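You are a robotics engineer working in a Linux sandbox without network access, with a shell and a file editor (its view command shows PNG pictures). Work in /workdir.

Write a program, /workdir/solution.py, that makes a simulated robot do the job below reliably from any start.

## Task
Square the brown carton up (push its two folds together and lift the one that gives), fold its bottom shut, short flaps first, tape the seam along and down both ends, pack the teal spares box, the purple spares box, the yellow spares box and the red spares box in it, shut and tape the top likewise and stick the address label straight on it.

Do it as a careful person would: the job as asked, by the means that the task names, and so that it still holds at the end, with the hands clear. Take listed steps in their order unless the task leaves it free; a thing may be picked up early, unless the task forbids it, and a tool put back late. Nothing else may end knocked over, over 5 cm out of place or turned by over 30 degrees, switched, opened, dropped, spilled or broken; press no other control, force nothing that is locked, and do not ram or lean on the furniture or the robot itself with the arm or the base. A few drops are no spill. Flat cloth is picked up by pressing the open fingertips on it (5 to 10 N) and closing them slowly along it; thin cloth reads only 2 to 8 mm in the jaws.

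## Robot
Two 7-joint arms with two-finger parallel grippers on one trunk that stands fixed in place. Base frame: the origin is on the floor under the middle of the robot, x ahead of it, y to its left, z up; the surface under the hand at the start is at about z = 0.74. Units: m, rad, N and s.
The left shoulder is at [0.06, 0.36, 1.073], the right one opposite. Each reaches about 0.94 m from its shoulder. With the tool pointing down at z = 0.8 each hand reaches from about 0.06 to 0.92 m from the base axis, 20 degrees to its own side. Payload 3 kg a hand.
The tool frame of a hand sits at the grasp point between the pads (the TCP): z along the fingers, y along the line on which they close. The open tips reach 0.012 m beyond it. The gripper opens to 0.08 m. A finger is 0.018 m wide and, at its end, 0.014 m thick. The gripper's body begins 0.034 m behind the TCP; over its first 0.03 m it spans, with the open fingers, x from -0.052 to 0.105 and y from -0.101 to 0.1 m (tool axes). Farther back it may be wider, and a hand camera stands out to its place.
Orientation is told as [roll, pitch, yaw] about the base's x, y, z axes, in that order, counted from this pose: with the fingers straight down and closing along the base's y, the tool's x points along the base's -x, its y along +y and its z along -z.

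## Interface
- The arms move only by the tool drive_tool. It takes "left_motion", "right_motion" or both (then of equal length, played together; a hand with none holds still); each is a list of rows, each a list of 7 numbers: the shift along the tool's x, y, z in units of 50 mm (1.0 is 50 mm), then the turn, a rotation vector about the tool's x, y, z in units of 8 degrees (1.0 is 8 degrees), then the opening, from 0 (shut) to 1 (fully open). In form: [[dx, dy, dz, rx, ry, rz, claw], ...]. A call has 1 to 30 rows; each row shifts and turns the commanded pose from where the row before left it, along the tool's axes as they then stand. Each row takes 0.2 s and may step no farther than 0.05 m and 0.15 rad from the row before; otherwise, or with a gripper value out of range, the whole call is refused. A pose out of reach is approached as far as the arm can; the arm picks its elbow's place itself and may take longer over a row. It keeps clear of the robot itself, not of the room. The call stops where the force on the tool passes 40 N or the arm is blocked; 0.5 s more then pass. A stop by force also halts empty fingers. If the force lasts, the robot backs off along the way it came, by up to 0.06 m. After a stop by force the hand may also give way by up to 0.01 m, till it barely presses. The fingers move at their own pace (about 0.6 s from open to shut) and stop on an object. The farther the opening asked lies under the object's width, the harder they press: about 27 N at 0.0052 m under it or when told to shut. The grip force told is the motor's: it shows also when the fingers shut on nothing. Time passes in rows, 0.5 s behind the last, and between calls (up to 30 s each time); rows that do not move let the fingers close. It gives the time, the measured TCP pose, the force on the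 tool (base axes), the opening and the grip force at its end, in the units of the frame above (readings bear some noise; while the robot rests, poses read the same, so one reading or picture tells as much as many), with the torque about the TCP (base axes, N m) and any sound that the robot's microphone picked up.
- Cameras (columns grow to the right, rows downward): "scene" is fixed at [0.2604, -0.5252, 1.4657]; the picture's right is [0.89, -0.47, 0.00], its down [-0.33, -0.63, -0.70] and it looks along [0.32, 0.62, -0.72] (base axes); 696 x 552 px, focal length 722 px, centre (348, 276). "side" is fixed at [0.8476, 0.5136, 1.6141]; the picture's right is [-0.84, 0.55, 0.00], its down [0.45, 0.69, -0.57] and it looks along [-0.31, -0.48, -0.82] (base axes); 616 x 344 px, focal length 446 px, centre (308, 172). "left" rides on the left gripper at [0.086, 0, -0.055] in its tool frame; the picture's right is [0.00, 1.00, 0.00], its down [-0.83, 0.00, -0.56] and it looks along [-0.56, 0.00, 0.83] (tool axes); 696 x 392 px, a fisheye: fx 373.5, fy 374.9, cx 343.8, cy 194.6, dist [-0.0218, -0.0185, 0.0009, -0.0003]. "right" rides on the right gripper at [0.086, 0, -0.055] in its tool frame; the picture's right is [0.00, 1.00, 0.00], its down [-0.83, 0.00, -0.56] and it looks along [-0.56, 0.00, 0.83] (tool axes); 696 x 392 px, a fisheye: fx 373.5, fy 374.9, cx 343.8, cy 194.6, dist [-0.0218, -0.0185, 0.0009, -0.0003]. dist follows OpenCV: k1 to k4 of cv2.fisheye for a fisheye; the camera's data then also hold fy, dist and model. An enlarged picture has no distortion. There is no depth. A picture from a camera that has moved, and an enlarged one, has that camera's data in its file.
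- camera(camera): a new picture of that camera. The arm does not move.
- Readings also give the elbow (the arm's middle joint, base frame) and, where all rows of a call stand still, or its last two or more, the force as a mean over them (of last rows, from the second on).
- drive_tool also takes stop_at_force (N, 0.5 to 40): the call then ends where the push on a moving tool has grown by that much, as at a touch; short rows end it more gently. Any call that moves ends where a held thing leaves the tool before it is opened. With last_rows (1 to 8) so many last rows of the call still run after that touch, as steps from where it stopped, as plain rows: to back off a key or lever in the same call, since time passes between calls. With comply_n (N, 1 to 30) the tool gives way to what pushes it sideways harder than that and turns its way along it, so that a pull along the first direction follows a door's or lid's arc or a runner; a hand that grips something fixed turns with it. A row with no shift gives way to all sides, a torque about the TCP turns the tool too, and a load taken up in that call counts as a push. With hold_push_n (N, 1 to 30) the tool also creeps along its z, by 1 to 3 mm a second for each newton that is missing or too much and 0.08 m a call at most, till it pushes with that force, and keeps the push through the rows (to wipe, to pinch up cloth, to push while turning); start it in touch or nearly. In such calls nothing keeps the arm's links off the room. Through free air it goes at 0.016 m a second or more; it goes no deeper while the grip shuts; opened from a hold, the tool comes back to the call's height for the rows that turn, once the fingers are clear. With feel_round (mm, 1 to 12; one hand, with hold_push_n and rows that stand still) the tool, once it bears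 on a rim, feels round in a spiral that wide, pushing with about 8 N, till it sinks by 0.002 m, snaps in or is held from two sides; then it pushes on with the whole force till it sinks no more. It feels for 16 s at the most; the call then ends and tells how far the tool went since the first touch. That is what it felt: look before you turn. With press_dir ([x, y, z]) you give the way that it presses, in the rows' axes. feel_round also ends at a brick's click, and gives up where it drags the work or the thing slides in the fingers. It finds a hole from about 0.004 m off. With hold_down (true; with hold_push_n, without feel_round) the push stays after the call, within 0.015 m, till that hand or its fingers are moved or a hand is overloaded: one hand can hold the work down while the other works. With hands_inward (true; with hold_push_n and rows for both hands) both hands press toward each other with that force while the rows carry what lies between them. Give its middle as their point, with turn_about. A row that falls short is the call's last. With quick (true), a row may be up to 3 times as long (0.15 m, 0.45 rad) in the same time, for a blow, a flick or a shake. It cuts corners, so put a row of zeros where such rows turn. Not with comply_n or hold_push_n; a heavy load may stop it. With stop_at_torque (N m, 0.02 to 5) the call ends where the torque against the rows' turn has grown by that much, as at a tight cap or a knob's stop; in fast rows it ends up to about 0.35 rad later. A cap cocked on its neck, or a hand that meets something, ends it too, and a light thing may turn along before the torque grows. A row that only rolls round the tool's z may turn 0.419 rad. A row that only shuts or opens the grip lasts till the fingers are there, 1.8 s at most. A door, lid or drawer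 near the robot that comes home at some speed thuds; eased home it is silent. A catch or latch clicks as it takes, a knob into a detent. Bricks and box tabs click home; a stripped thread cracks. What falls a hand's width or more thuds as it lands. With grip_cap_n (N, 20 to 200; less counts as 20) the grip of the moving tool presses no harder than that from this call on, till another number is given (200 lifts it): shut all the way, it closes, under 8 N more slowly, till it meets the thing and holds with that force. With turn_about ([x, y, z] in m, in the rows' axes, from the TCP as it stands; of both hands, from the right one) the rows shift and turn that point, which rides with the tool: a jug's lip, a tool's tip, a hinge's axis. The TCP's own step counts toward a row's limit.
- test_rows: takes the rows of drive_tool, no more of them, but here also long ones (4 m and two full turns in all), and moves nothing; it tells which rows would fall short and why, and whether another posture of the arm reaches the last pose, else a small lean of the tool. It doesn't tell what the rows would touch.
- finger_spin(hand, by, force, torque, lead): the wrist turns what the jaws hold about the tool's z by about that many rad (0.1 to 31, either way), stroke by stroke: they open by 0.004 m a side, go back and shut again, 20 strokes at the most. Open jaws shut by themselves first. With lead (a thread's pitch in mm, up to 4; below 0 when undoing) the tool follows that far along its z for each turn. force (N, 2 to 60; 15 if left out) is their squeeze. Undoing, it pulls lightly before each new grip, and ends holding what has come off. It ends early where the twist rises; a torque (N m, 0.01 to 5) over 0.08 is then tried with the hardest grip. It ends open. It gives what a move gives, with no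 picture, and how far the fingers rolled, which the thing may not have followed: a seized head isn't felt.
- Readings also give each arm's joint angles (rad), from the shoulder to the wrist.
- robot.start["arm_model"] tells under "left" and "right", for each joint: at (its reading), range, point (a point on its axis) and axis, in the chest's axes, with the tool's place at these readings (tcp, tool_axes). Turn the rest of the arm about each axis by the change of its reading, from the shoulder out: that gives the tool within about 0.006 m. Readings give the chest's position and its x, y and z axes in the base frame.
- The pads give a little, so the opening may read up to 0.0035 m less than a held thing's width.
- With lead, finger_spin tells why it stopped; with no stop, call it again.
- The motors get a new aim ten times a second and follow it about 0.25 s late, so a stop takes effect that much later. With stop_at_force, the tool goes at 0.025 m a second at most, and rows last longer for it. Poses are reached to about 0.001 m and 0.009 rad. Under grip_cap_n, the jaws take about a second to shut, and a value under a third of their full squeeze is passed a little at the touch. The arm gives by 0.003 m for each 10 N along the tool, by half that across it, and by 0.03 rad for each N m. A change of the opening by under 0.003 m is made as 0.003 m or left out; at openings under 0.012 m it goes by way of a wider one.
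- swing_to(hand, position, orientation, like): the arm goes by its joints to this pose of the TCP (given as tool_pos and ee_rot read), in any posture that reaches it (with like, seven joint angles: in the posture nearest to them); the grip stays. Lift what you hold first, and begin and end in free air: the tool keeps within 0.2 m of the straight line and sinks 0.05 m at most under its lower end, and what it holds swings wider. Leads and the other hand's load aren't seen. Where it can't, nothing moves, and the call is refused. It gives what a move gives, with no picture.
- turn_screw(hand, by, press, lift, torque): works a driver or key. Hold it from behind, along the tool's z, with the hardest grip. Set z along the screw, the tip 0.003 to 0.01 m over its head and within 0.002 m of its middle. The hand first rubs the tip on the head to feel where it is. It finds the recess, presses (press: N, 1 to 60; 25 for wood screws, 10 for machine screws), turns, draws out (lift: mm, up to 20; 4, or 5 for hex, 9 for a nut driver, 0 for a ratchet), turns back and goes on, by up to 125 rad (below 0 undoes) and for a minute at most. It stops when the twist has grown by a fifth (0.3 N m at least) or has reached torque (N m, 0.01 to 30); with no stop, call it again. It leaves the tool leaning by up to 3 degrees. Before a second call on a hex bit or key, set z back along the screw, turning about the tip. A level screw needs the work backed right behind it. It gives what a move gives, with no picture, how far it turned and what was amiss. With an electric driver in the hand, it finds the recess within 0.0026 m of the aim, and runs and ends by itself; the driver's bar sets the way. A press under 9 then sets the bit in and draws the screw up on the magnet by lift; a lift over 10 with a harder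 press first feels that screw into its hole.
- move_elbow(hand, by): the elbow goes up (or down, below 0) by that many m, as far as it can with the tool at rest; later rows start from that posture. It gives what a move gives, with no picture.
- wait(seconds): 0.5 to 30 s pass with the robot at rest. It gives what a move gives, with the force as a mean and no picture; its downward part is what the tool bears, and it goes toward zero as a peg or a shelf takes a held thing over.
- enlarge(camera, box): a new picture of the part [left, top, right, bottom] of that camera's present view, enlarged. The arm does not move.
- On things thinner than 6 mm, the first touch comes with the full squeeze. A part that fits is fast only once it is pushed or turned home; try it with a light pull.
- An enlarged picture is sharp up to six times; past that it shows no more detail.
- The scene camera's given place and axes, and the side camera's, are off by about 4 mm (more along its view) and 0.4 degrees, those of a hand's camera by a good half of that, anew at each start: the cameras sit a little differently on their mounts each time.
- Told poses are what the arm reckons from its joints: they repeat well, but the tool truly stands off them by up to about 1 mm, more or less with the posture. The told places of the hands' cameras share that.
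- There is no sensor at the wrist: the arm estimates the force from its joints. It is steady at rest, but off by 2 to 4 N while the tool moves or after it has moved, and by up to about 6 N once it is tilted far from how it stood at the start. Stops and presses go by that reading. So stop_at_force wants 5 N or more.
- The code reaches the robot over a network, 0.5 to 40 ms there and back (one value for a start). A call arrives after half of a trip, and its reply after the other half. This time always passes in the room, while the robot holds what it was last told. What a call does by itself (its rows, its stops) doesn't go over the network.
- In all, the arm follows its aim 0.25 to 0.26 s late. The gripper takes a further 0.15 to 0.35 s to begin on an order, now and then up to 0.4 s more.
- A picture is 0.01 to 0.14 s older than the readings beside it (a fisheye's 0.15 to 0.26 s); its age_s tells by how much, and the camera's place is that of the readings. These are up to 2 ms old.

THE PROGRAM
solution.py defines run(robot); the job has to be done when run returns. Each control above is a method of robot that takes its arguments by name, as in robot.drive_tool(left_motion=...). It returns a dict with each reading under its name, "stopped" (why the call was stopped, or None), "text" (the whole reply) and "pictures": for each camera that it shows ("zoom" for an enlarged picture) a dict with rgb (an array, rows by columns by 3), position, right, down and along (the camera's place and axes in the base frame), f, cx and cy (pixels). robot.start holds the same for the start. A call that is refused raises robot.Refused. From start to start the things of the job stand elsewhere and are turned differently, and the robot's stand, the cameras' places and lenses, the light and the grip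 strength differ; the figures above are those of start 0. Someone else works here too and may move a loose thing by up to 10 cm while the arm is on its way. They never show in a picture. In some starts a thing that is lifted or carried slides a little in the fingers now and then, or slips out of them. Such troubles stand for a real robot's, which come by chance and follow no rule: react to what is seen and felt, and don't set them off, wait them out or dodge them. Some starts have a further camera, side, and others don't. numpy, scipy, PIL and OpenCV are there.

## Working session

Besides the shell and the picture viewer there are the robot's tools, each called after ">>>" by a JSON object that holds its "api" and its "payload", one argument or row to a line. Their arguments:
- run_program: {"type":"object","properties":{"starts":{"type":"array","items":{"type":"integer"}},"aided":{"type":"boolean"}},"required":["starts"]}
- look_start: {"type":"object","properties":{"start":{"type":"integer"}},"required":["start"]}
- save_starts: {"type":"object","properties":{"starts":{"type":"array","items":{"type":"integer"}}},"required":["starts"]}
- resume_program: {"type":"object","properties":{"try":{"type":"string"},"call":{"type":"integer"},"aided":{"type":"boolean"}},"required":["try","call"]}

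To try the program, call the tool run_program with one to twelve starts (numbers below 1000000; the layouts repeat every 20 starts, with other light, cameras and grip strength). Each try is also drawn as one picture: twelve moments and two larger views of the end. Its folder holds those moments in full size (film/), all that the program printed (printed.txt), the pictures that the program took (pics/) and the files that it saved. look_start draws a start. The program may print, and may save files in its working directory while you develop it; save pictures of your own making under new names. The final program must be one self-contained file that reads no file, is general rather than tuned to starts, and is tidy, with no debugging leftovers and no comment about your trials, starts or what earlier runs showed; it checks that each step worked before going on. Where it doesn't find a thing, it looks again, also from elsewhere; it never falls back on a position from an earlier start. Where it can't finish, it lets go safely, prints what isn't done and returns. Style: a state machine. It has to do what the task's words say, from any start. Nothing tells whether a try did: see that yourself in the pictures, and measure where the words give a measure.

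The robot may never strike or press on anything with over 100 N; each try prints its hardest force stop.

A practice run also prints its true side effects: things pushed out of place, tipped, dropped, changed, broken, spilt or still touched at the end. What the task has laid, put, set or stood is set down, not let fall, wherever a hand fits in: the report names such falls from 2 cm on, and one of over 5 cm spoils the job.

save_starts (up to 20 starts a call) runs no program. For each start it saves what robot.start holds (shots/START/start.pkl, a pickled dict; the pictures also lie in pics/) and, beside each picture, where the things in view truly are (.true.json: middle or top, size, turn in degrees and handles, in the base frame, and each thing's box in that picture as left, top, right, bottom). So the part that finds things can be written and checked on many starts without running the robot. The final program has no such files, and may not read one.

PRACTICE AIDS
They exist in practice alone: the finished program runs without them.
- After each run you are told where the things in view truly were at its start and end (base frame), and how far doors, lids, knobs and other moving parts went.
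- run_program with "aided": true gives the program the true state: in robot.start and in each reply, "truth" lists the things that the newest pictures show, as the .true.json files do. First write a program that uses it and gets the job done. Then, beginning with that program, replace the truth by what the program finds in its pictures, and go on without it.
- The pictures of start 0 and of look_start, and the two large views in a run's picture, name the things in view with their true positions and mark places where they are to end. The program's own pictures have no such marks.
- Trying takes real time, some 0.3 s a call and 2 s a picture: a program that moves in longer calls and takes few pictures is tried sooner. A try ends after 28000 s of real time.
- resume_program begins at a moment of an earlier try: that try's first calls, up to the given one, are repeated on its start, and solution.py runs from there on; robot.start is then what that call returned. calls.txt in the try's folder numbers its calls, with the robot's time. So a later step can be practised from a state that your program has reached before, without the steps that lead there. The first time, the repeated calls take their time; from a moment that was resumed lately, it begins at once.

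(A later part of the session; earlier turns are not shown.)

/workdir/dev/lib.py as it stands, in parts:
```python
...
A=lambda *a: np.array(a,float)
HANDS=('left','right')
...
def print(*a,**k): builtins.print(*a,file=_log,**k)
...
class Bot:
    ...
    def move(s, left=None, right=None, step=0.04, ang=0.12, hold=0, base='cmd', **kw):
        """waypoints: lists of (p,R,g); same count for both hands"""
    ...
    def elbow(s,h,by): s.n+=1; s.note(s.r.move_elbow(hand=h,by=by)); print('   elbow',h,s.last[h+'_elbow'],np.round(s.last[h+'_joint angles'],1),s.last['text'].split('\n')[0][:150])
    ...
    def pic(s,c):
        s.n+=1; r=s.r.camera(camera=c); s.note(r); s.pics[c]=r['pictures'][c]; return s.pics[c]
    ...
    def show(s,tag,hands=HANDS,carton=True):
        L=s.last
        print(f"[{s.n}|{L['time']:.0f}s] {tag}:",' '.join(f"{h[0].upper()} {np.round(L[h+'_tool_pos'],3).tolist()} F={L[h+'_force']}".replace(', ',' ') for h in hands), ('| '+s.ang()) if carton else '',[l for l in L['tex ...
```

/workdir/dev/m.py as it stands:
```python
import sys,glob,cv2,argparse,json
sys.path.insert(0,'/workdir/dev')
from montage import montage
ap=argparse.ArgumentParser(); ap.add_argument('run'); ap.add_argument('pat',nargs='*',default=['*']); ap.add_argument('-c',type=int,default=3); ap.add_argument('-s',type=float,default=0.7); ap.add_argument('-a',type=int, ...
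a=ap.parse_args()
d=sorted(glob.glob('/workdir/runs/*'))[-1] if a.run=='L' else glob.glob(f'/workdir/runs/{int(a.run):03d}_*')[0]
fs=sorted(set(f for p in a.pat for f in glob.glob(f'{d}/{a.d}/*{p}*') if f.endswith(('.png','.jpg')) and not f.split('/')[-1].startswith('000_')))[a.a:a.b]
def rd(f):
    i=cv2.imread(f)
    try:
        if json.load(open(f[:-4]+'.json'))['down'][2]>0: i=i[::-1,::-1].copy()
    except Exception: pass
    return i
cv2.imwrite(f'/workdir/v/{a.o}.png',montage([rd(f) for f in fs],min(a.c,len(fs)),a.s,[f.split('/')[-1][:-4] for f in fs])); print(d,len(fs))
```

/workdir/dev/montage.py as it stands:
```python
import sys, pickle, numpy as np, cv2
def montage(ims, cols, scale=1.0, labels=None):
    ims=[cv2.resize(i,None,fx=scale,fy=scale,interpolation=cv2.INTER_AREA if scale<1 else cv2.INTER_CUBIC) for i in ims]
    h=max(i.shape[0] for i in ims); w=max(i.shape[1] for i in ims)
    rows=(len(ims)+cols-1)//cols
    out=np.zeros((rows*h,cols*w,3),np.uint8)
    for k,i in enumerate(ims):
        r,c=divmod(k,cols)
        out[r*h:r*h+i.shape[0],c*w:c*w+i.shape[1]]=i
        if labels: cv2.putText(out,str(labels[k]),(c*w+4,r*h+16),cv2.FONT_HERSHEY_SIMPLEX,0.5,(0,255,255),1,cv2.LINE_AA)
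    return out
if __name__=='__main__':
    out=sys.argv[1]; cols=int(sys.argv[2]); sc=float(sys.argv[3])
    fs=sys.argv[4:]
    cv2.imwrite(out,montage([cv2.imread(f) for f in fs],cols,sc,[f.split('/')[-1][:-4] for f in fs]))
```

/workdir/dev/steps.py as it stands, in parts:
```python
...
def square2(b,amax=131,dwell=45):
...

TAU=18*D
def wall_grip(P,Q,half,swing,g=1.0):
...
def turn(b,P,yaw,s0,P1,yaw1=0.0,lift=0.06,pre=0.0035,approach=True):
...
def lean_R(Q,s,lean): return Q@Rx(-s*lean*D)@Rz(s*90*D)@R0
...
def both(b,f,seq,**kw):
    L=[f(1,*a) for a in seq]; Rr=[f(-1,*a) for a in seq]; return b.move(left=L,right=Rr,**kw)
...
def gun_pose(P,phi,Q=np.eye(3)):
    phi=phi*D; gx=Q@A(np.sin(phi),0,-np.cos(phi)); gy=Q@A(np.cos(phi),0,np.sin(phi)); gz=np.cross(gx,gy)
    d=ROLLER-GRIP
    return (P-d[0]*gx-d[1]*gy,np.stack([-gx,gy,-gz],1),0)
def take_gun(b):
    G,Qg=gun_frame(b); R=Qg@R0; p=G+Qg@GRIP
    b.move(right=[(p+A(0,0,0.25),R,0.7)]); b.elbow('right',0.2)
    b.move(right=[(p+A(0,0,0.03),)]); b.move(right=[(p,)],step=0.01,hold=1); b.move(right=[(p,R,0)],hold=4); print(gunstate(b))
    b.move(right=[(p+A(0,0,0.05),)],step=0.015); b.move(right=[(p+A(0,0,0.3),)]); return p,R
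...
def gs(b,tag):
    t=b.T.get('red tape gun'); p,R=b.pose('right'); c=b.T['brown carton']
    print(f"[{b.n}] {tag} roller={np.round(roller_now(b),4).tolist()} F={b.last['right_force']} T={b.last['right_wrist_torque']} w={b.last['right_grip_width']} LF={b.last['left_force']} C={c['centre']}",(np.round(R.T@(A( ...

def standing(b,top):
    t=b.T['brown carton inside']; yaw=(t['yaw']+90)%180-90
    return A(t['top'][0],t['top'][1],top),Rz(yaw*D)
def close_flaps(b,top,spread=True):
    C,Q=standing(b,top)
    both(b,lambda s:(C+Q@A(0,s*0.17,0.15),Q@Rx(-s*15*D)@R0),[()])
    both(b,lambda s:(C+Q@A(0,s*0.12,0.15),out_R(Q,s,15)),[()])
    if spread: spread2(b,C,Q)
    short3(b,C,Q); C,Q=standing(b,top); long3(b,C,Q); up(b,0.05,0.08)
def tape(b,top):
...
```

>>> {"api": "resume_program", "payload": {
  "try": "021_start19",
  "call": 12,
  "aided": true
}}

```text
start 19: the program ran to its end; ended at 112 s after 27 calls; force stops 0; side effects: none; picture: runs/046_start19/film.png
truly, at the start (base frame, m): brown carton middle [0.573, -0.035, 0.742], turned -90.0 degrees; teal spares box middle [0.604, 0.352, 0.76], turned 169.0 degrees; brown carton inside top [0.528, -0.035, 0.823], turned -90.0 degrees; purple spares box middle [0.569, 0.201, 0.761], turned 141.0 degrees; yellow spares box middle [0.436, 0.169, 0.756], turned 78.0 degrees; red spares box middle [0.763, 0.076, 0.752], turned 166.0 degrees; address label middle [0.73, 0.215, 0.815], turned -90.0 degrees; brown carton back wall middle [0.573, -0.195, 0.751], turned to 178.0 degrees (shut 90.0, open 0.0); brown carton back top flap middle [0.664, -0.195, 0.751], turned to 0.0 degrees (shut 90.0, open 0.0); brown carton back bottom flap middle [0.482, -0.195, 0.751], turned to 0.0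 degrees (shut 90.0, open 0.0); brown carton front top flap middle [0.664, -0.035, 0.742], turned to 0.0 degrees (shut 90.0, open 0.0); brown carton left wall middle [0.573, -0.005, 0.748], turned to 2.0 degrees (shut 90.0, open 0.0); brown carton left top flap middle [0.66, -0.005, 0.748], turned to 0.0 degrees (shut 90.0, open 0.0); red tape gun middle [0.604, -0.441, 0.769], turned 10.0 degrees; brown carton front bottom flap middle [0.482, -0.035, 0.742], turned to 0.0 degrees (shut 90.0, open 0.0); brown carton left bottom flap middle [0.486, -0.005, 0.748], turned to 0.0 degrees (shut 90.0, open 0.0)
truly, at the end (base frame, m): brown carton middle [0.566, -0.032, 0.849], turned -94.0 degrees; teal spares box middle [0.604, 0.352, 0.76], turned 169.0 degrees; purple spares box middle [0.569, 0.201, 0.761], turned 141.0 degrees; yellow spares box middle [0.436, 0.169, 0.756], turned 78.0 degrees; red spares box middle [0.763, 0.076, 0.752], turned 166.0 degrees; address label middle [0.73, 0.215, 0.815], turned -90.0 degrees; brown carton back wall middle [0.554, -0.195, 0.85], turned to 106.0 degrees (shut 90.0, open 0.0); brown carton back top flap middle [0.645, -0.202, 0.85], turned to 0.1 degrees (shut 90.0, open 0.0); brown carton front top flap middle [0.657, -0.039, 0.849], turned to 0.0 degrees (shut 90.0, open 0.0); brown carton front bottom flap middle [0.475, -0.026, 0.849], turned to 0.1 degrees (shut 90.0, open 0.0); brown carton back bottom flap middle [0.463, -0.189, 0.85], turned to 0.0 degrees (shut 90.0, open 0.0); brown carton right wall middle [0.558, -0.144, 0.742], turned to 74.0 degrees (shut 90.0, open 0.0); brown carton right top flap middle [0.645, -0.15, 0.742], turned to 0.8 degrees (shut 90.0, open 0.0); brown carton left wall middle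 [0.562, -0.084, 0.957], turned to 74.0 degrees (shut 90.0, open 0.0); brown carton left top flap middle [0.649, -0.09, 0.957], turned to 0.0 degrees (shut 90.0, open 0.0); brown carton right bottom flap middle [0.471, -0.138, 0.742], turned to 0.3 degrees (shut 90.0, open 0.0)
truly, parts that move: brown carton back wall turns from 90 (shut) to 0 (open) degrees: 178 at the start, 90.4 to 178 on the way, 106 at the end; brown carton back top flap turns from 90 (shut) to 0 (open) degrees: 0 at the start, 0 to 0.1 on the way, 0.1 at the end; brown carton back bottom flap turns from 90 (shut) to 0 (open) degrees: 0 at the start, 0 to 0 on the way, 0 at the end; brown carton front top flap turns from 90 (shut) to 0 (open) degrees: 0 at the start, 0 to 0 on the way, 0 at the end; brown carton left wall turns from 90 (shut) to 0 (open) degrees: 2 at the start, 2 to 89.6 on the way, 74 at the end; brown carton left top flap turns from 90 (shut) to 0 (open) degrees: 0 at the start, 0 to 0 on the way, 0 at the end; brown carton front bottom flap turns from 90 (shut) to 0 (open) degrees: 0 at the start, 0 to 0.1 on the way, 0.1 at the end; brown carton left bottom flap turns from 90 (shut) to 0 (open) degrees: 0 at the start, 0 to 0 on the way, 0 at the end
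```

```bash
cd /workdir; dev/L | cut -c1-150
```

```text
== /workdir/runs/046_start19
VARIANT 10 27 -45.0 0.0035 1 [ 0.5745 -0.105   0.8535] 0.622755687206319 [0.092 0.001 0.   ] 88.2
  12 89.3 [1.8, 5.9, 1.5] [3.4, -9.4, 0.4]
  20 89.4 [1.3, 5.4, 1.5] [3.4, -7.8, 0.8]
  24 89.6 [1.7, 6.3, 2.5] [3.5, -8.3, 0.3]
  27 89.1 [1.4, 6.2, 1.6] [2.7, -7.4, 0.9]
  30 88.7 [0.2, 6.8, 1.6] [3.1, -8.6, 0.4]
  33 89.0 [1.6, 6.9, 1.8] [2.2, -8.1, -0.1]
  38 88.9 [1.6, 6.7, 1.8] [2.8, -8.0, 0.2]
  45 89.0 [0.8, 6.1, 2.0] [2.9, -8.1, 2.2]
  55 88.8 [-0.5, 6.9, 0.9] [4.0, -8.3, 1.2]
VARIANT 18 0 -45.0 0.0035 1 [ 0.574  -0.101   0.8535] 0.6295986084102676 [0.091 0.001 0.   ] 87.2
  12 89.3 [1.7, 5.6, 0.9] [2.0, -9.2, 0.2]
  20 88.9 [1.9, 4.8, 0.5] [2.5, -6.5, 0.3]
  24 89.1 [2.0, 5.3, 0.8] [1.7, -6.6, 0.2]
  27 89.0 [1.8, 5.8, 0.5] [2.1, -8.4, 0.2]
  30 66.0 [0.9, -0.7, 0.8] [3.7, -0.1, 1.5]
VARIANT 18 0 -45.0 0.0035 0 [ 0.56   -0.1135  0.8495] -3.7722836093798393 [ 0.091 -0.006  0.   ] 74.0
```

```bash
cd /workdir; cat > dev/lay.py <<'EOF'
import json,glob,numpy as np,cv2
def truth(k):
    T={}
    for f in glob.glob(f'/workdir/shots/{k}/pics/*.true.json'):
        d=json.load(open(f)); d=d if isinstance(d,list) else d.get('things',d.get('truth'))
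        for t in d: T.setdefault(t['name'],t)
    return T
if __name__=='__main__':
  T=truth(0); print([ (k,{a:b for a,b in v.items() if a!='name'}) for k,v in T.items() if 'carton' not in k][:9])
  tiles=[]
  for k in range(20):
    T=truth(k); im=np.full((190,330,3),255,np.uint8)
    px=lambda p:(int((0.62-p[1])*260),int((0.98-p[0])*260))
    def rect(c,yaw,a,b,col,th=-1):
        u=np.array([np.cos(yaw),np.sin(yaw)]);v=np.array([-u[1],u[0]]);c=np.array(c[:2])
        P=np.array([px(c+i*a/2*u+j*b/2*v) for i,j in((1,1),(1,-1),(-1,-1),(-1,1))])
        cv2.fillPoly(im,[P],col) if th<0 else cv2.polylines(im,[P],True,col,th)
    for x in (0.4,0.5,0.6,0.7,0.8): cv2.line(im,px((x,0.6)),px((x,-0.6)),(230,230,230))
    for y in np.arange(-0.6,0.61,0.1): cv2.line(im,px((0.3,y)),px((0.9,y)),(230,230,230) if abs(y)>0.01 else (150,150,150))
    c=T['brown carton']; y=np.radians(c['yaw']+90); C=np.array(c['centre'][:2])+0.08*np.array([np.sin(y),-np.cos(y)]); rect(C,y,0.26,0.38,(120,170,210))
    for n,t in T.items():
        col={'teal':(130,130,0),'purp':(160,40,120),'yell':(0,210,230),'red ':(0,0,220),'labe':(60,60,60),'addr':(200,200,200)}.get(n[:4])
        if col and 'size' in t and 'centre' in t and n!='address label': rect(t['centre'],np.radians(t['yaw']),t['size'][0],t['size'][1],col if 'gun' not in n else (0,120,255))
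    t=T.get('address label')
    if t: rect(t['centre'],np.radians(t['yaw']),t['size'][0],t['size'][1],(0,200,0),1)
    rect((0.53,-0.09),np.radians(27),0.228,0.168,(255,0,0),1)
    cv2.putText(im,str(k),(3,14),0,0.5,(0,0,0)); tiles.append(im)
  cv2.imwrite('/workdir/v/m.png',np.vstack([np.hstack(tiles[i*4:i*4+4]) for i in range(5)]))
EOF
python3 dev/lay.py | cut -c1-2500
```

```text
[('teal spares box', {'centre': [0.474, 0.426, 0.76], 'size': [0.05, 0.075, 0.04], 'yaw': 50.0, 'tilt': 0, 'foot_top_z': [0.74, 0.78], 'box': [424, 284, 470, 320]}), ('purple spares box', {'centre': [0.495, 0.276, 0.761], 'size': [0.046, 0.07, 0.042], 'yaw': -171.0, 'tilt': 0, 'foot_top_z': [0.74, 0.782], 'box': [368, 226, 411, 271]}), ('yellow spares box', {'centre': [0.4, 0.311, 0.756], 'size': [0.048, 0.048, 0.032], 'yaw': 1.0, 'tilt': 0, 'foot_top_z': [0.74, 0.772], 'box': [417, 222, 452, 256]}), ('red spares box', {'centre': [0.685, 0.182, 0.752], 'size': [0.04, 0.065, 0.025], 'yaw': 68.0, 'tilt': 0, 'foot_top_z': [0.74, 0.765], 'box': [269, 248, 304, 276]}), ('address label', {'centre': [0.673, 0.317, 0.815], 'size': [0.076, 0.114, 0.0], 'yaw': -72.0, 'tilt': 0, 'foot_top_z': [0.814, 0.816], 'box': [294, 267, 365, 342]})]
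```

View /workdir/v/m.png

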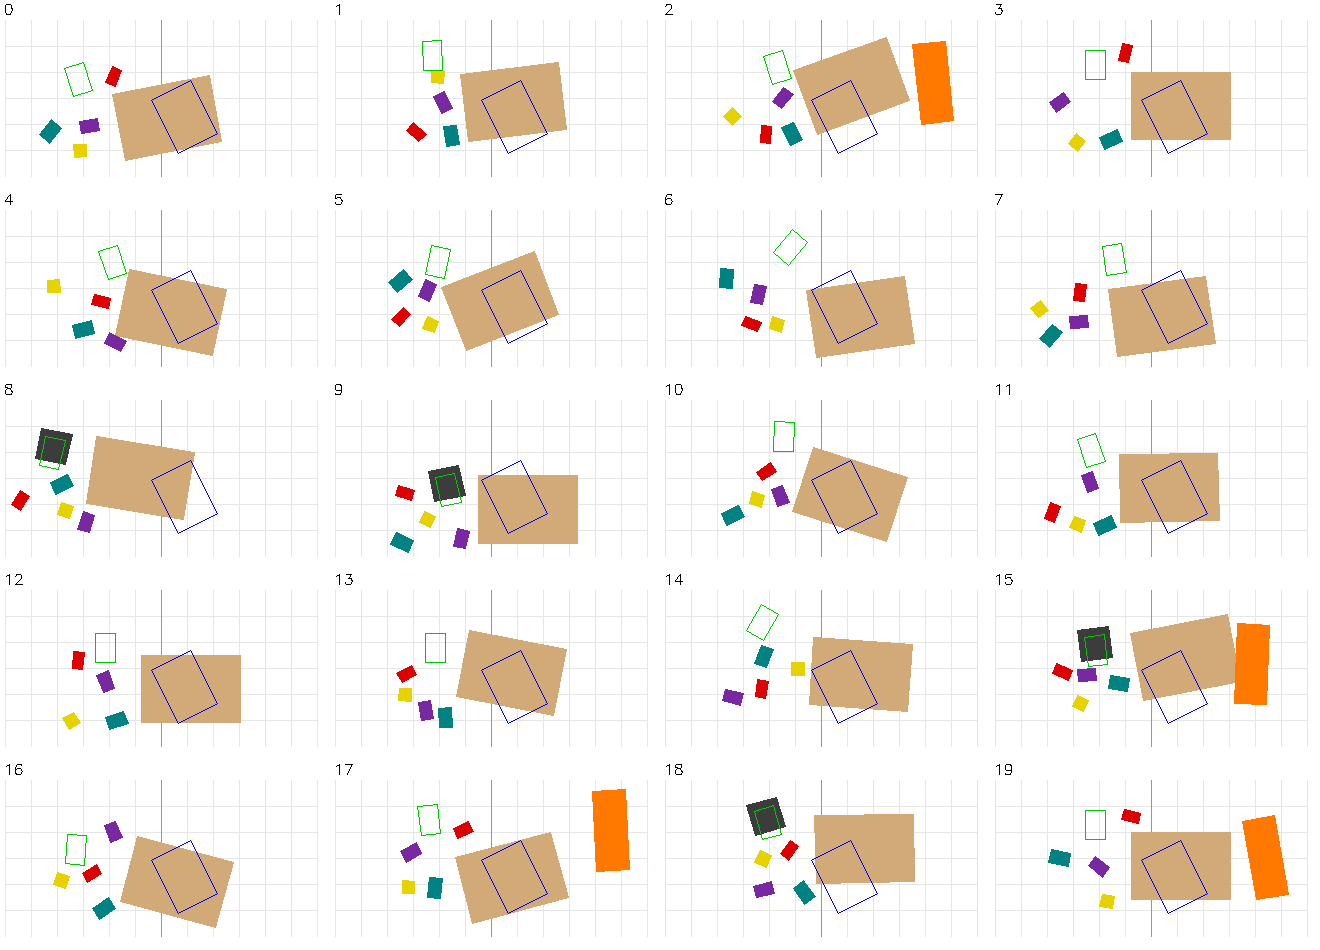

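```bash
cd /workdir; sed -i 's/^TAU=18\*D/TAU=12*D/' dev/steps.py; cat > dev/exp.py <<'EOF'
from steps import *
def main(b):
    P,Q=square2(b)
    f=A(*b.T['brown carton']['centre']); P=f+Q@A(0,-0.082,0); P[2]=0.862; y0=np.arctan2(Q[1,0],Q[0,0])
    turn(b,P,y0,-45,A(0.536,-0.087,0.871),27*D,lift=0.065,approach=False)
    b.trace=HANDS
    C,Q=standing(b,0.9215)
    both(b,lambda s:(C+Q@A(0,s*0.17,0.0),),[()])
    both(b,lambda s:(C+Q@A(0,s*0.17,0.15),Q@Rx(-s*35*D)@Rz(s*70*D)@R0),[()])
    b.elbow('left',0.2); b.elbow('right',0.2)
    close_flaps(b,0.9215); b.trace=()
    b.pic('scene')
    b.T['red tape gun']=dict(centre=[0.604,-0.441,0.769],yaw=10)
    take_gun(b); W,Q,go=tape(b,0.9235); b.pic('scene'); b.pic('side'); b.pic('left')
EOF
```

```text
(no output)
```

>>> {"api": "run_program", "payload": {
  "starts": [19],
  "aided": true
}}

```text
start 19: the program ran to its end; ended at 200 s after 57 calls; force stops 0; side effects: spares back bottom is still touched; spares front bottom is still touched; sc gun is still touched; picture: runs/047_start19/film.png
truly, at the start (base frame, m): brown carton middle [0.573, -0.035, 0.742], turned -90.0 degrees; teal spares box middle [0.604, 0.352, 0.76], turned 169.0 degrees; brown carton inside top [0.528, -0.035, 0.823], turned -90.0 degrees; purple spares box middle [0.569, 0.201, 0.761], turned 141.0 degrees; yellow spares box middle [0.436, 0.169, 0.756], turned 78.0 degrees; red spares box middle [0.763, 0.076, 0.752], turned 166.0 degrees; address label middle [0.73, 0.215, 0.815], turned -90.0 degrees; brown carton back wall middle [0.573, -0.195, 0.751], turned to 178.0 degrees (shut 90.0, open 0.0); brown carton back top flap middle [0.664, -0.195, 0.751], turned to 0.0 degrees (shut 90.0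, open 0.0); brown carton back bottom flap middle [0.482, -0.195, 0.751], turned to 0.0 degrees (shut 90.0, open 0.0); brown carton front top flap middle [0.664, -0.035, 0.742], turned to 0.0 degrees (shut 90.0, open 0.0); brown carton left wall middle [0.573, -0.005, 0.748], turned to 2.0 degrees (shut 90.0, open 0.0); brown carton left top flap middle [0.66, -0.005, 0.748], turned to 0.0 degrees (shut 90.0, open 0.0); red tape gun middle [0.604, -0.441, 0.769], turned 10.0 degrees; brown carton front bottom flap middle [0.482, -0.035, 0.742], turned to 0.0 degrees (shut 90.0, open 0.0); brown carton left bottom flap middle [0.486, -0.005, 0.748], turned to 0.0 degrees (shut 90.0, open 0.0)
truly, at the end (base frame, m): brown carton middle [0.495, -0.016, 0.871], turned -153.0 degrees; teal spares box middle [0.604, 0.352, 0.76], turned 169.0 degrees; brown carton inside top [0.532, -0.089, 0.916], turned -153.0 degrees; purple spares box middle [0.569, 0.201, 0.761], turned 141.0 degrees; yellow spares box middle [0.436, 0.169, 0.756], turned 78.0 degrees; red spares box middle [0.763, 0.076, 0.752], turned 166.0 degrees; address label middle [0.73, 0.215, 0.815], turned -90.0 degrees; brown carton back bottom flap middle [0.545, -0.129, 0.923], turned to 89.3 degrees (shut 90.0, open 0.0); brown carton front bottom flap middle [0.514, -0.052, 0.923], turned to 89.2 degrees (shut 90.0, open 0.0); red tape gun middle [0.742, -0.284, 1.058], turned -15.0 degrees; brown carton left bottom flap middle [0.592, -0.057, 0.918], turned to 89.7 degrees (shut 90.0, open 0.0); brown carton back wall middle [0.563, -0.165, 0.871], turned to 92.3 degrees (shut 90.0, open 0.0); brown carton left wall middle [0.629, -0.04, 0.871], turned to 87.7 degrees (shut 90.0, open 0.0); brown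 carton back top flap middle [0.563, -0.164, 0.78], turned to 0.7 degrees (shut 90.0, open 0.0); brown carton front top flap middle [0.495, -0.017, 0.78], turned to 0.9 degrees (shut 90.0, open 0.0); brown carton left top flap middle [0.629, -0.04, 0.784], turned to 0.0 degrees (shut 90.0, open 0.0)
truly, parts that move: brown carton back wall turns from 90 (shut) to 0 (open) degrees: 178 at the start, 47.6 to 178 on the way, 92.3 at the end; brown carton back top flap turns from 90 (shut) to 0 (open) degrees: 0 at the start, 0 to 0.7 on the way, 0.7 at the end; brown carton back bottom flap turns from 90 (shut) to 0 (open) degrees: 0 at the start, -29.3 to 89.3 on the way, 89.3 at the end; brown carton front top flap turns from 90 (shut) to 0 (open) degrees: 0 at the start, 0 to 0.9 on the way, 0.9 at the end; brown carton left wall turns from 90 (shut) to 0 (open) degrees: 2 at the start, 2 to 132.4 on the way, 87.7 at the end; brown carton left top flap turns from 90 (shut) to 0 (open) degrees: 0 at the start, 0 to 0 on the way, 0 at the end; brown carton front bottom flap turns from 90 (shut) to 0 (open) degrees: 0 at the start, -28.7 to 89.2 on the way, 89.2 at the end; brown carton left bottom flap turns from 90 (shut) to 0 (open) degrees: 0 at the start, 0 to 142.8 on the way, 89.7 at the end
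```

```bash
cd /workdir; dev/L | tail -n +10 | cut -c1-230
```

```text
[12|77s] sq: L [0.577 -0.007 0.861] F=[1.1 -2.9 3.0] R [0.577 -0.227 0.861] F=[2.0 1.2 1.1] | rw=88.3 lw=88.3 bw=91.7 lb=0 rb? fb=0 bb=0 lt=0 rt? ft=0 bt=0 C=[0.573, -0.023, 0.853] yaw -90.0 tilt 88 
[13|78s] near: L [0.577 -0.005 0.858] F=[1.7 -3.3 3.6] R [0.578 -0.204 0.857] F=[1.6 0.4 1.4] | rw=87.7 lw=87.7 bw=92.3 lb=0 rb? fb=0 bb=0 lt=0 rt? ft=0 bt=0 C=[0.573, -0.022, 0.853] yaw -90.0 tilt 88 
[14|80s] squeezed: L [0.578 -0.008 0.858] F=[1.0 6.8 4.3] R [0.578 -0.202 0.857] F=[2.3 -8.2 1.5] | rw=89.2 lw=89.2 bw=90.8 lb? rb? fb=0 bb=0 lt=0 rt=0 ft=0 bt=0 C=[0.574, -0.023, 0.853] yaw -91.0 tilt 89 
[16|86s] turned: L [0.489 -0.003 0.871] F=[-3.2 6.2 1.9] R [0.577 -0.176 0.873] F=[6.2 -6.8 1.0] | rw=88.9 lw=88.9 bw=91.1 lb? rb? fb=0 bb=0 lt=0 rt=0 ft=0 bt=0 C=[0.492, -0.018, 0.875] yaw -152.0 tilt 89 
[18|87s] down: L [0.488 -0.003 0.868] F=[-4.2 6.9 7.5] R [0.577 -0.176 0.867] F=[7.0 -8.7 1.7] | rw=89.9 lw=89.9 bw=90.1 lb? rb? fb=0 bb=0 lt=0 rt=0 ft=0.1 bt=0 C=[0.492, -0.018, 0.871] yaw -153.0 tilt 90 
[19|89s] off: L [0.475 0.023 0.867] F=[1.3 -3.9 1.5] R [0.589 -0.201 0.867] F=[1.2 2.1 1.1] | rw=89.8 lw=89.8 bw=90.2 lb=0 rb? fb=0 bb=0 lt=0 rt? ft=0.3 bt=0 C=[0.492, -0.018, 0.871] yaw -153.0 tilt 90 
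   call 21 l p=[0.45 0.06 0.92] el=[0.18 0.31 1.37] q=[0.4 0.2 0.0 2.7 2.2 1.2 1.1] r p=[0.61 -0.24 0.92] el=[0.34 -0.43 1.23] q=[-0.3 0.8 0.3 1.5 0.8 1.8 1.5]
   call 22 l p=[0.45 0.06 1.07] el=[0.02 0.35 1.4] q=[0.4 -0.4 0.3 2.6 0.8 0.5 1.7] r p=[0.61 -0.24 1.07] el=[0.2 -0.37 1.37] q=[-0.3 0.2 0.4 1.9 0.5 1.4 0.6]
   elbow left [0.019, 0.3501, 1.397] [ 0.4 -0.4  0.3  2.6  0.9  0.5  1.7] time: 93.5
   elbow right [0.198, -0.373, 1.369] [-0.3  0.2  0.4  1.9  0.5  1.4  0.6] time: 94.4
   call 25 l p=[0.45 0.06 1.07] el=[0.04 0.34 1.4] q=[0.4 -0.3 0.3 2.4 0.3 0.8 0.9] r p=[0.61 -0.24 1.07] el=[0.17 -0.36 1.38] q=[-0.3 0.1 0.4 2.0 0.2 1.2 -0.4]
   call 26 l p=[0.47 0.02 1.07] el=[0.09 0.33 1.4] q=[0.5 -0.1 0.2 2.3 0.2 0.8 -0.6] r p=[0.58 -0.2 1.07] el=[0.15 -0.34 1.39] q=[-0.3 0.0 0.5 2.0 0.2 1.2 -1.9]
   call 27 l p=[0.5 -0.03 1.04] el=[0.13 0.3 1.38] q=[0.5 0.0 0.2 2.2 0.1 0.7 -0.5] r p=[0.56 -0.15 1.04] el=[0.15 -0.34 1.39] q=[-0.2 0.0 0.5 2.1 0.3 1.1 -1.8]
   call 28 l p=[0.48 0.0 0.99] el=[0.13 0.3 1.39] q=[0.5 0.0 0.2 2.3 0.2 0.5 -0.6] r p=[0.58 -0.18 0.99] el=[0.18 -0.35 1.38] q=[-0.3 0.1 0.6 2.1 0.2 1.0 -1.9]
[28|105s] spread: L [0.481 0.004 0.992] F=[2.5 -6.1 2.1] R [0.577 -0.184 0.991] F=[-1.2 4.5 2.6] | rw=89.9 lw=89.9 bw=90.1 lb=0 rb=0.1 fb=-28.7 bb=-29.3 lt? rt? ft=0.7 bt=0 C=[0.491, -0.017, 0.871] yaw -153.0 tilt 90 
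   call 29 l p=[0.49 -0.02 1.0] el=[0.14 0.29 1.38] q=[0.5 0.1 0.2 2.2 0.2 0.6 -0.5] r p=[0.56 -0.16 1.0] el=[0.17 -0.34 1.38] q=[-0.3 0.1 0.6 2.2 0.2 0.9 -1.9]
   call 30 l p=[0.49 -0.02 1.05] el=[0.13 0.31 1.39] q=[0.5 0.0 0.2 2.2 0.2 0.7 -0.5] r p=[0.56 -0.16 1.05] el=[0.15 -0.34 1.39] q=[-0.3 0.0 0.6 2.1 0.3 1.1 -1.9]
[30|107s] spread, free: L [0.493 -0.022 1.047] F=[-0.2 -0.4 -0.4] R [0.564 -0.158 1.046] F=[0.8 0.1 0.2] | rw=89.9 lw=89.9 bw=90.1 lb=0 rb=0.1 fb=-11.2 bb=-11.3 lt? rt? ft=0.7 bt=0 C=[0.491, -0.017, 0.871] yaw -153.0 tilt 90 
   call 31 l p=[0.61 0.05 1.04] el=[0.22 0.29 1.35] q=[0.4 0.3 0.1 1.7 0.0 1.1 -1.2] r p=[0.45 -0.23 1.04] el=[-0.04 -0.28 1.37] q=[-0.3 -0.6 0.6 2.7 0.5 0.8 -1.5]
   call 32 l p=[0.66 -0.03 0.99] el=[0.27 0.24 1.29] q=[0.5 0.6 0.1 1.4 0.0 1.2 -1.1] r p=[0.4 -0.16 0.99] el=[-0.05 -0.28 1.37] q=[-0.2 -0.6 0.8 2.8 0.6 0.7 -1.4]
   call 33 l p=[0.6 -0.06 0.91] el=[0.29 0.26 1.28] q=[0.2 0.7 0.5 1.6 -0.3 1.0 -0.9] r p=[0.46 -0.13 0.91] el=[0.12 -0.31 1.39] q=[-0.6 -0.0 1.2 2.6 0.0 0.3 -0.9]
[33|116s] at 150: L [0.597 -0.056 0.907] F=[-6.3 -3.8 3.5] R [0.46 -0.126 0.907] F=[5.5 1.5 2.6] | rw=89 lw=89 bw=91 lb=141.8 rb=142.7 fb=-11.2 bb=-11.3 lt=0 rt=0 ft? bt? C=[0.493, -0.016, 0.871] yaw -153.0 tilt 90 
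   call 35 l p=[0.59 -0.06 0.95] el=[0.28 0.27 1.3] q=[0.2 0.6 0.6 1.6 -0.3 1.0 -0.9] r p=[0.47 -0.12 0.95] el=[0.08 -0.29 1.39] q=[-0.5 -0.2 1.1 2.6 0.3 0.5 -1.2]
[35|139s] at 70: L [0.588 -0.06 0.954] F=[-0.5 -0.5 -0.7] R [0.47 -0.121 0.951] F=[2.0 0.0 0.6] | rw=88.4 lw=88.4 bw=91.6 lb=86.8 rb=87.3 fb=-11.2 bb=-11.3 lt=0 rt=0 ft? bt? C=[0.495, -0.016, 0.871] yaw -153.0 tilt 90 
   call 36 l p=[0.59 -0.06 1.03] el=[0.26 0.28 1.32] q=[0.2 0.5 0.6 1.6 -0.2 1.2 -0.9] r p=[0.47 -0.12 1.03] el=[0.02 -0.27 1.38] q=[-0.4 -0.4 0.9 2.5 0.4 0.8 -1.3]
   call 37 l p=[0.59 -0.06 1.03] el=[0.26 0.28 1.32] q=[0.2 0.5 0.6 1.6 -0.2 1.2 -0.9] r p=[0.51 -0.27 1.05] el=[0.03 -0.29 1.39] q=[-0.5 -0.4 0.7 2.5 0.4 0.8 -1.6]
   elbow right [0.028, -0.3069, 1.394] [-0.3 -0.4  0.5  2.5  0.3  0.8 -1.5] time: 142.9
   elbow left [0.2449, 0.258, 1.3221] [ 0.4  0.5  0.4  1.6 -0.1  1.2 -1. ] time: 144.0
   call 40 l p=[0.55 0.05 1.05] el=[0.17 0.31 1.38] q=[0.2 0.1 0.3 2.0 0.0 1.1 -1.1] r p=[0.51 -0.27 1.05] el=[0.03 -0.31 1.39] q=[-0.3 -0.4 0.5 2.5 0.3 0.8 -1.5]
   call 41 l p=[0.47 0.04 1.03] el=[0.07 0.33 1.4] q=[0.4 -0.2 0.4 2.5 1.0 0.3 -1.2] r p=[0.6 -0.21 1.03] el=[0.2 -0.37 1.37] q=[-0.3 0.2 0.4 2.0 0.5 1.3 -2.2]
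   call 42 l p=[0.51 -0.06 0.94] el=[0.19 0.26 1.36] q=[0.5 0.3 0.3 2.2 0.5 0.2 -0.9] r p=[0.55 -0.12 0.94] el=[0.21 -0.34 1.36] q=[-0.1 0.2 0.5 2.2 0.5 0.9 -2.0]
[42|152s] long in: L [0.514 -0.057 0.942] F=[1.7 -4.0 7.2] R [0.549 -0.121 0.941] F=[-0.3 2.9 7.4] | rw=88.6 lw=88.6 bw=91.4 lb=89.6 rb=89.6 fb=87 bb=87.7 lt? rt? ft=0.6 bt=0.6 C=[0.494, -0.017, 0.871] yaw -153.0 tilt 90 
   call 44 l p=[0.51 -0.04 1.02] el=[0.15 0.29 1.38] q=[0.5 0.1 0.2 2.3 0.4 0.4 -0.7] r p=[0.55 -0.13 1.02] el=[0.17 -0.34 1.38] q=[-0.1 0.1 0.5 2.1 0.5 1.1 -2.0]
[44|176s] long free: L [0.513 -0.045 1.018] F=[0.0 -2.4 -0.3] R [0.548 -0.133 1.018] F=[1.8 0.4 0.2] | rw=87.8 lw=87.8 bw=92.2 lb=88.8 rb=88.8 fb=51.3 bb=52.1 lt? rt? ft=0.9 bt=0.6 C=[0.495, -0.016, 0.871] yaw -153.0 tilt 90 
   call 45 l p=[0.51 0.03 1.07] el=[0.09 0.33 1.4] q=[0.5 -0.1 0.1 2.4 0.5 0.5 -0.9] r p=[0.55 -0.21 1.07] el=[0.13 -0.35 1.39] q=[-0.2 -0.0 0.4 2.1 0.5 1.3 -2.1]
   elbow right [0.117, -0.366, 1.394] [-0.5 -0.1  0.3  2.3  0.   0.9 -0.4] time: 181.4
gun c=[-59.  17.   1.] F=[ 1.2 -0.3  1.6] T=[0.15, -0.17, 0.0]
[55|196s] hold: L [0.505 -0.104 0.939] F=[-0.6 0.3 9.7] R [0.548 -0.469 1.069] F=[1.4 -0.5 -4.4] | rw? lw=87.8 bw=92.2 lb=89.7 rb=89.7 fb=88.7 bb=88.8 lt? rt? ft=0.8 bt=0.7 C=[0.495, -0.016, 0.871] yaw -153.0 tilt 90 
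REACH ['right hand out of reach, approached as far as the arm can: row 11 (row 11: the arm is stretched; short by 0.003 m and 0.017 rad)']
HALT
```

```bash
cd /workdir; tail -4 runs/047_start19/calls.txt | cut -c1-120; cat > dev/exp.py <<'EOF'
from steps import *
def main(b):
    top=0.9235
    C,Q=standing(b,top); r=0.0125; hw=0.1138
    W=lambda x,y,z: C+Q@A(x,y,z)
    b.cmd['left']=(W(-0.03,0,0.011),Q@Ry(-10*D)@R0); b.grip['left']=0.7; b.grip['right']=0
    def go(pts,tag,step=0.008): b.move(right=[gun_pose(W(x,0,z),phi,Q) for x,z,phi in pts],step=step,ang=0.06,hold=2); gs(b,tag)
    b.trace=('right',)
    b.move(right=[gun_pose(W(0.06,-0.18,0.04),10,Q),gun_pose(W(0.15,-0.05,0.03),0,Q),gun_pose(W(0.15,0,-0.03),-5,Q)])
    go([(hw+r+0.008,-0.055,-5),(hw+r-0.007,-0.055,-5)],'far',0.004)
    arc=lambda a,d: (np.cos(a*D)*(r-d),np.sin(a*D)*(r-d))
    go([(hw+r-0.007,0,-5)]+[(hw+arc(a,d)[0],arc(a,d)[1],-5) for a,d in((30,0.006),(60,0.004),(90,0.003))]+[(0.075,r-0.003,-5)],'over')
    Rl=lean_R(Q,1,48)
    b.move(left=[(W(-0.04,0,0.05),),(W(-0.04,0.12,0.08),),(W(0,0.1,0.05),Rl,1.0)]); b.move(left=[(W(0,0.06,-0.003)-Rl@A(-0.009,0,0.012),)],step=0.01,hold=2); b.show('left on')
    go([(0,r-0.003,10),(-0.06,r-0.003,35),(-hw,r-0.003,52)],'top'); b.pic('scene')
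    go([(-hw+arc(a,d)[0],arc(a,d)[1],52) for a,d in((120,0.003),(150,0.004),(180,0.005))]+[(-hw-r+0.005,-0.055,52)],'down'); b.pic('scene'); b.pic('right'); b.pic('left')
EOF
```

```text
54 193.2 s drive_tool
55 196.5 s drive_tool
56 199.5 s drive_tool
57 199.5 s camera
```

>>> {"api": "resume_program", "payload": {
  "try": "047_start19",
  "call": 55,
  "aided": true
}}

```text
start 19: the program ran to its end; ended at 231 s after 12 calls; force stops 0; side effects: spares front bottom is still touched; sc gun is still touched; picture: runs/048_start19/film.png
truly, at the start (base frame, m): brown carton middle [0.573, -0.035, 0.742], turned -90.0 degrees; teal spares box middle [0.604, 0.352, 0.76], turned 169.0 degrees; brown carton inside top [0.528, -0.035, 0.823], turned -90.0 degrees; purple spares box middle [0.569, 0.201, 0.761], turned 141.0 degrees; yellow spares box middle [0.436, 0.169, 0.756], turned 78.0 degrees; red spares box middle [0.763, 0.076, 0.752], turned 166.0 degrees; address label middle [0.73, 0.215, 0.815], turned -90.0 degrees; brown carton back wall middle [0.573, -0.195, 0.751], turned to 178.0 degrees (shut 90.0, open 0.0); brown carton back top flap middle [0.664, -0.195, 0.751], turned to 0.0 degrees (shut 90.0, open 0.0); brown carton back bottom flap middle [0.482, -0.195, 0.751], turned to 0.0 degrees (shut 90.0, open 0.0); brown carton front top flap middle [0.664, -0.035, 0.742], turned to 0.0 degrees (shut 90.0, open 0.0); brown carton left wall middle [0.573, -0.005, 0.748], turned to 2.0 degrees (shut 90.0, open 0.0); brown carton left top flap middle [0.66, -0.005, 0.748], turned to 0.0 degrees (shut 90.0, open 0.0); red tape gun middle [0.604, -0.441, 0.769], turned 10.0 degrees; brown carton front bottom flap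 middle [0.482, -0.035, 0.742], turned to 0.0 degrees (shut 90.0, open 0.0); brown carton left bottom flap middle [0.486, -0.005, 0.748], turned to 0.0 degrees (shut 90.0, open 0.0)
truly, at the end (base frame, m): brown carton middle [0.499, -0.015, 0.871], turned -152.0 degrees; teal spares box middle [0.604, 0.352, 0.76], turned 169.0 degrees; brown carton inside top [0.536, -0.087, 0.916], turned -152.0 degrees; purple spares box middle [0.569, 0.201, 0.761], turned 141.0 degrees; yellow spares box middle [0.436, 0.169, 0.756], turned 78.0 degrees; red spares box middle [0.763, 0.076, 0.752], turned 166.0 degrees; address label middle [0.73, 0.215, 0.815], turned -90.0 degrees; brown carton front bottom flap middle [0.517, -0.051, 0.922], turned to 90.3 degrees (shut 90.0, open 0.0); red tape gun middle [0.35, -0.18, 0.997], turned 28.0 degrees; brown carton left bottom flap middle [0.596, -0.054, 0.918], turned to 90.0 degrees (shut 90.0, open 0.0); brown carton right bottom flap middle [0.471, -0.123, 0.918], turned to 90.0 degrees (shut 90.0, open 0.0); brown carton back bottom flap middle [0.55, -0.126, 0.922], turned to 90.3 degrees (shut 90.0, open 0.0); brown carton right wall middle [0.435, -0.14, 0.871], turned to 87.7 degrees (shut 90.0, open 0.0); brown carton left wall middle [0.633, -0.037, 0.871], turned to 87.7 degrees (shut 90.0, open 0.0); brown carton back wall middle [0.569, -0.162, 0.871], turned to 92.3 degrees (shut 90.0, open 0.0); brown carton right top flap middle [0.435, -0.14, 0.784], turned to 0.0 degrees (shut 90.0, open 0.0)
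truly, parts that move: brown carton back wall turns from 90 (shut) to 0 (open) degrees: 178 at the start, 47.6 to 178 on the way, 92.3 at the end; brown carton back top flap turns from 90 (shut) to 0 (open) degrees: 0 at the start, 0 to 0.8 on the way, 0.7 at the end; brown carton back bottom flap turns from 90 (shut) to 0 (open) degrees: 0 at the start, -29.3 to 90.3 on the way, 90.3 at the end; brown carton front top flap turns from 90 (shut) to 0 (open) degrees: 0 at the start, 0 to 1.2 on the way, 0.8 at the end; brown carton left wall turns from 90 (shut) to 0 (open) degrees: 2 at the start, 2 to 132.4 on the way, 87.7 at the end; brown carton left top flap turns from 90 (shut) to 0 (open) degrees: 0 at the start, 0 to 0 on the way, 0 at the end; brown carton front bottom flap turns from 90 (shut) to 0 (open) degrees: 0 at the start, -28.7 to 90.3 on the way, 90.3 at the end; brown carton left bottom flap turns from 90 (shut) to 0 (open) degrees: 0 at the start, 0 to 142.8 on the way, 90 at the end
```

```bash
cd /workdir; dev/L | cut -c1-230; python3 dev/m.py L -c 2 -s 0.9
```

```text
== /workdir/runs/048_start19
   call 1 r p=[0.71 0.0 1.09] el=[0.36 -0.34 1.19] q=[-0.1 1.0 0.5 1.1 1.1 1.6 1.3]
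   call 2 r p=[0.68 -0.01 1.07] el=[0.35 -0.36 1.22] q=[-0.1 0.9 0.5 1.3 1.1 1.6 1.2]
[2] far roller=[0.6415, -0.0324, 0.8698] F=[4.6, 3.7, -3.3] T=[0.42, -0.35, 0.12] w=0.0218 LF=[-2.3, -0.5, 8.3] C=[0.495, -0.016, 0.871] [-59.0, 17.0, 1.0] 
   call 3 r p=[0.64 -0.03 1.13] el=[0.31 -0.37 1.28] q=[-0.2 0.6 0.5 1.5 1.2 1.6 1.2]
[3] over roller=[0.5981, -0.055, 0.9353] F=[3.0, 1.8, 1.0] T=[-0.11, 0.19, 0.09] w=0.0218 LF=[-1.9, -1.0, 6.3] C=[0.495, -0.016, 0.871] [-59.0, 18.0, 1.0] 
   call 4 r p=[0.64 -0.03 1.13] el=[0.31 -0.37 1.28] q=[-0.2 0.6 0.5 1.5 1.2 1.6 1.2]
   call 5 r p=[0.64 -0.03 1.13] el=[0.31 -0.37 1.28] q=[-0.2 0.6 0.5 1.5 1.2 1.6 1.2]
[5|216s] left on: L [0.503 -0.033 0.939] F=[-0.3 -0.9 9.3] R [0.643 -0.032 1.133] F=[1.8 2.1 1.9] | rw? lw=87.7 bw=92.3 lb=89.9 rb? fb=90.2 bb=90.2 lt=0 rt? ft=0.7 bt=0.8 C=[0.495, -0.016, 0.871] yaw -153.0 tilt 90 
   call 6 r p=[0.43 -0.14 1.13] el=[0.14 -0.36 1.39] q=[-0.5 -0.0 0.5 2.3 1.3 1.9 0.2]
   call 7 r p=[0.31 -0.2 1.08] el=[0.06 -0.33 1.4] q=[-0.5 -0.3 0.4 2.7 1.1 2.0 -0.4]
[7] top roller=[0.4311, -0.14, 0.935] F=[2.0, 2.7, 0.0] T=[0.13, -0.07, 0.17] w=0.0218 LF=[0.6, -1.1, 8.5] C=[0.495, -0.016, 0.871] [-59.0, 18.0, 1.0] ['heard: rip, rip']
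   call 9 r p=[0.3 -0.21 1.02] el=[0.11 -0.35 1.4] q=[-0.5 -0.1 0.4 2.7 1.0 1.9 -0.5]
[9] down roller=[0.421, -0.1443, 0.8686] F=[0.0, 1.3, -2.2] T=[-0.17, 0.5, 0.04] w=0.0218 LF=[0.3, -1.1, 8.4] C=[0.499, -0.015, 0.871] [-59.0, 17.0, 1.0] ['heard: rip']
/workdir/runs/048_start19 4
```

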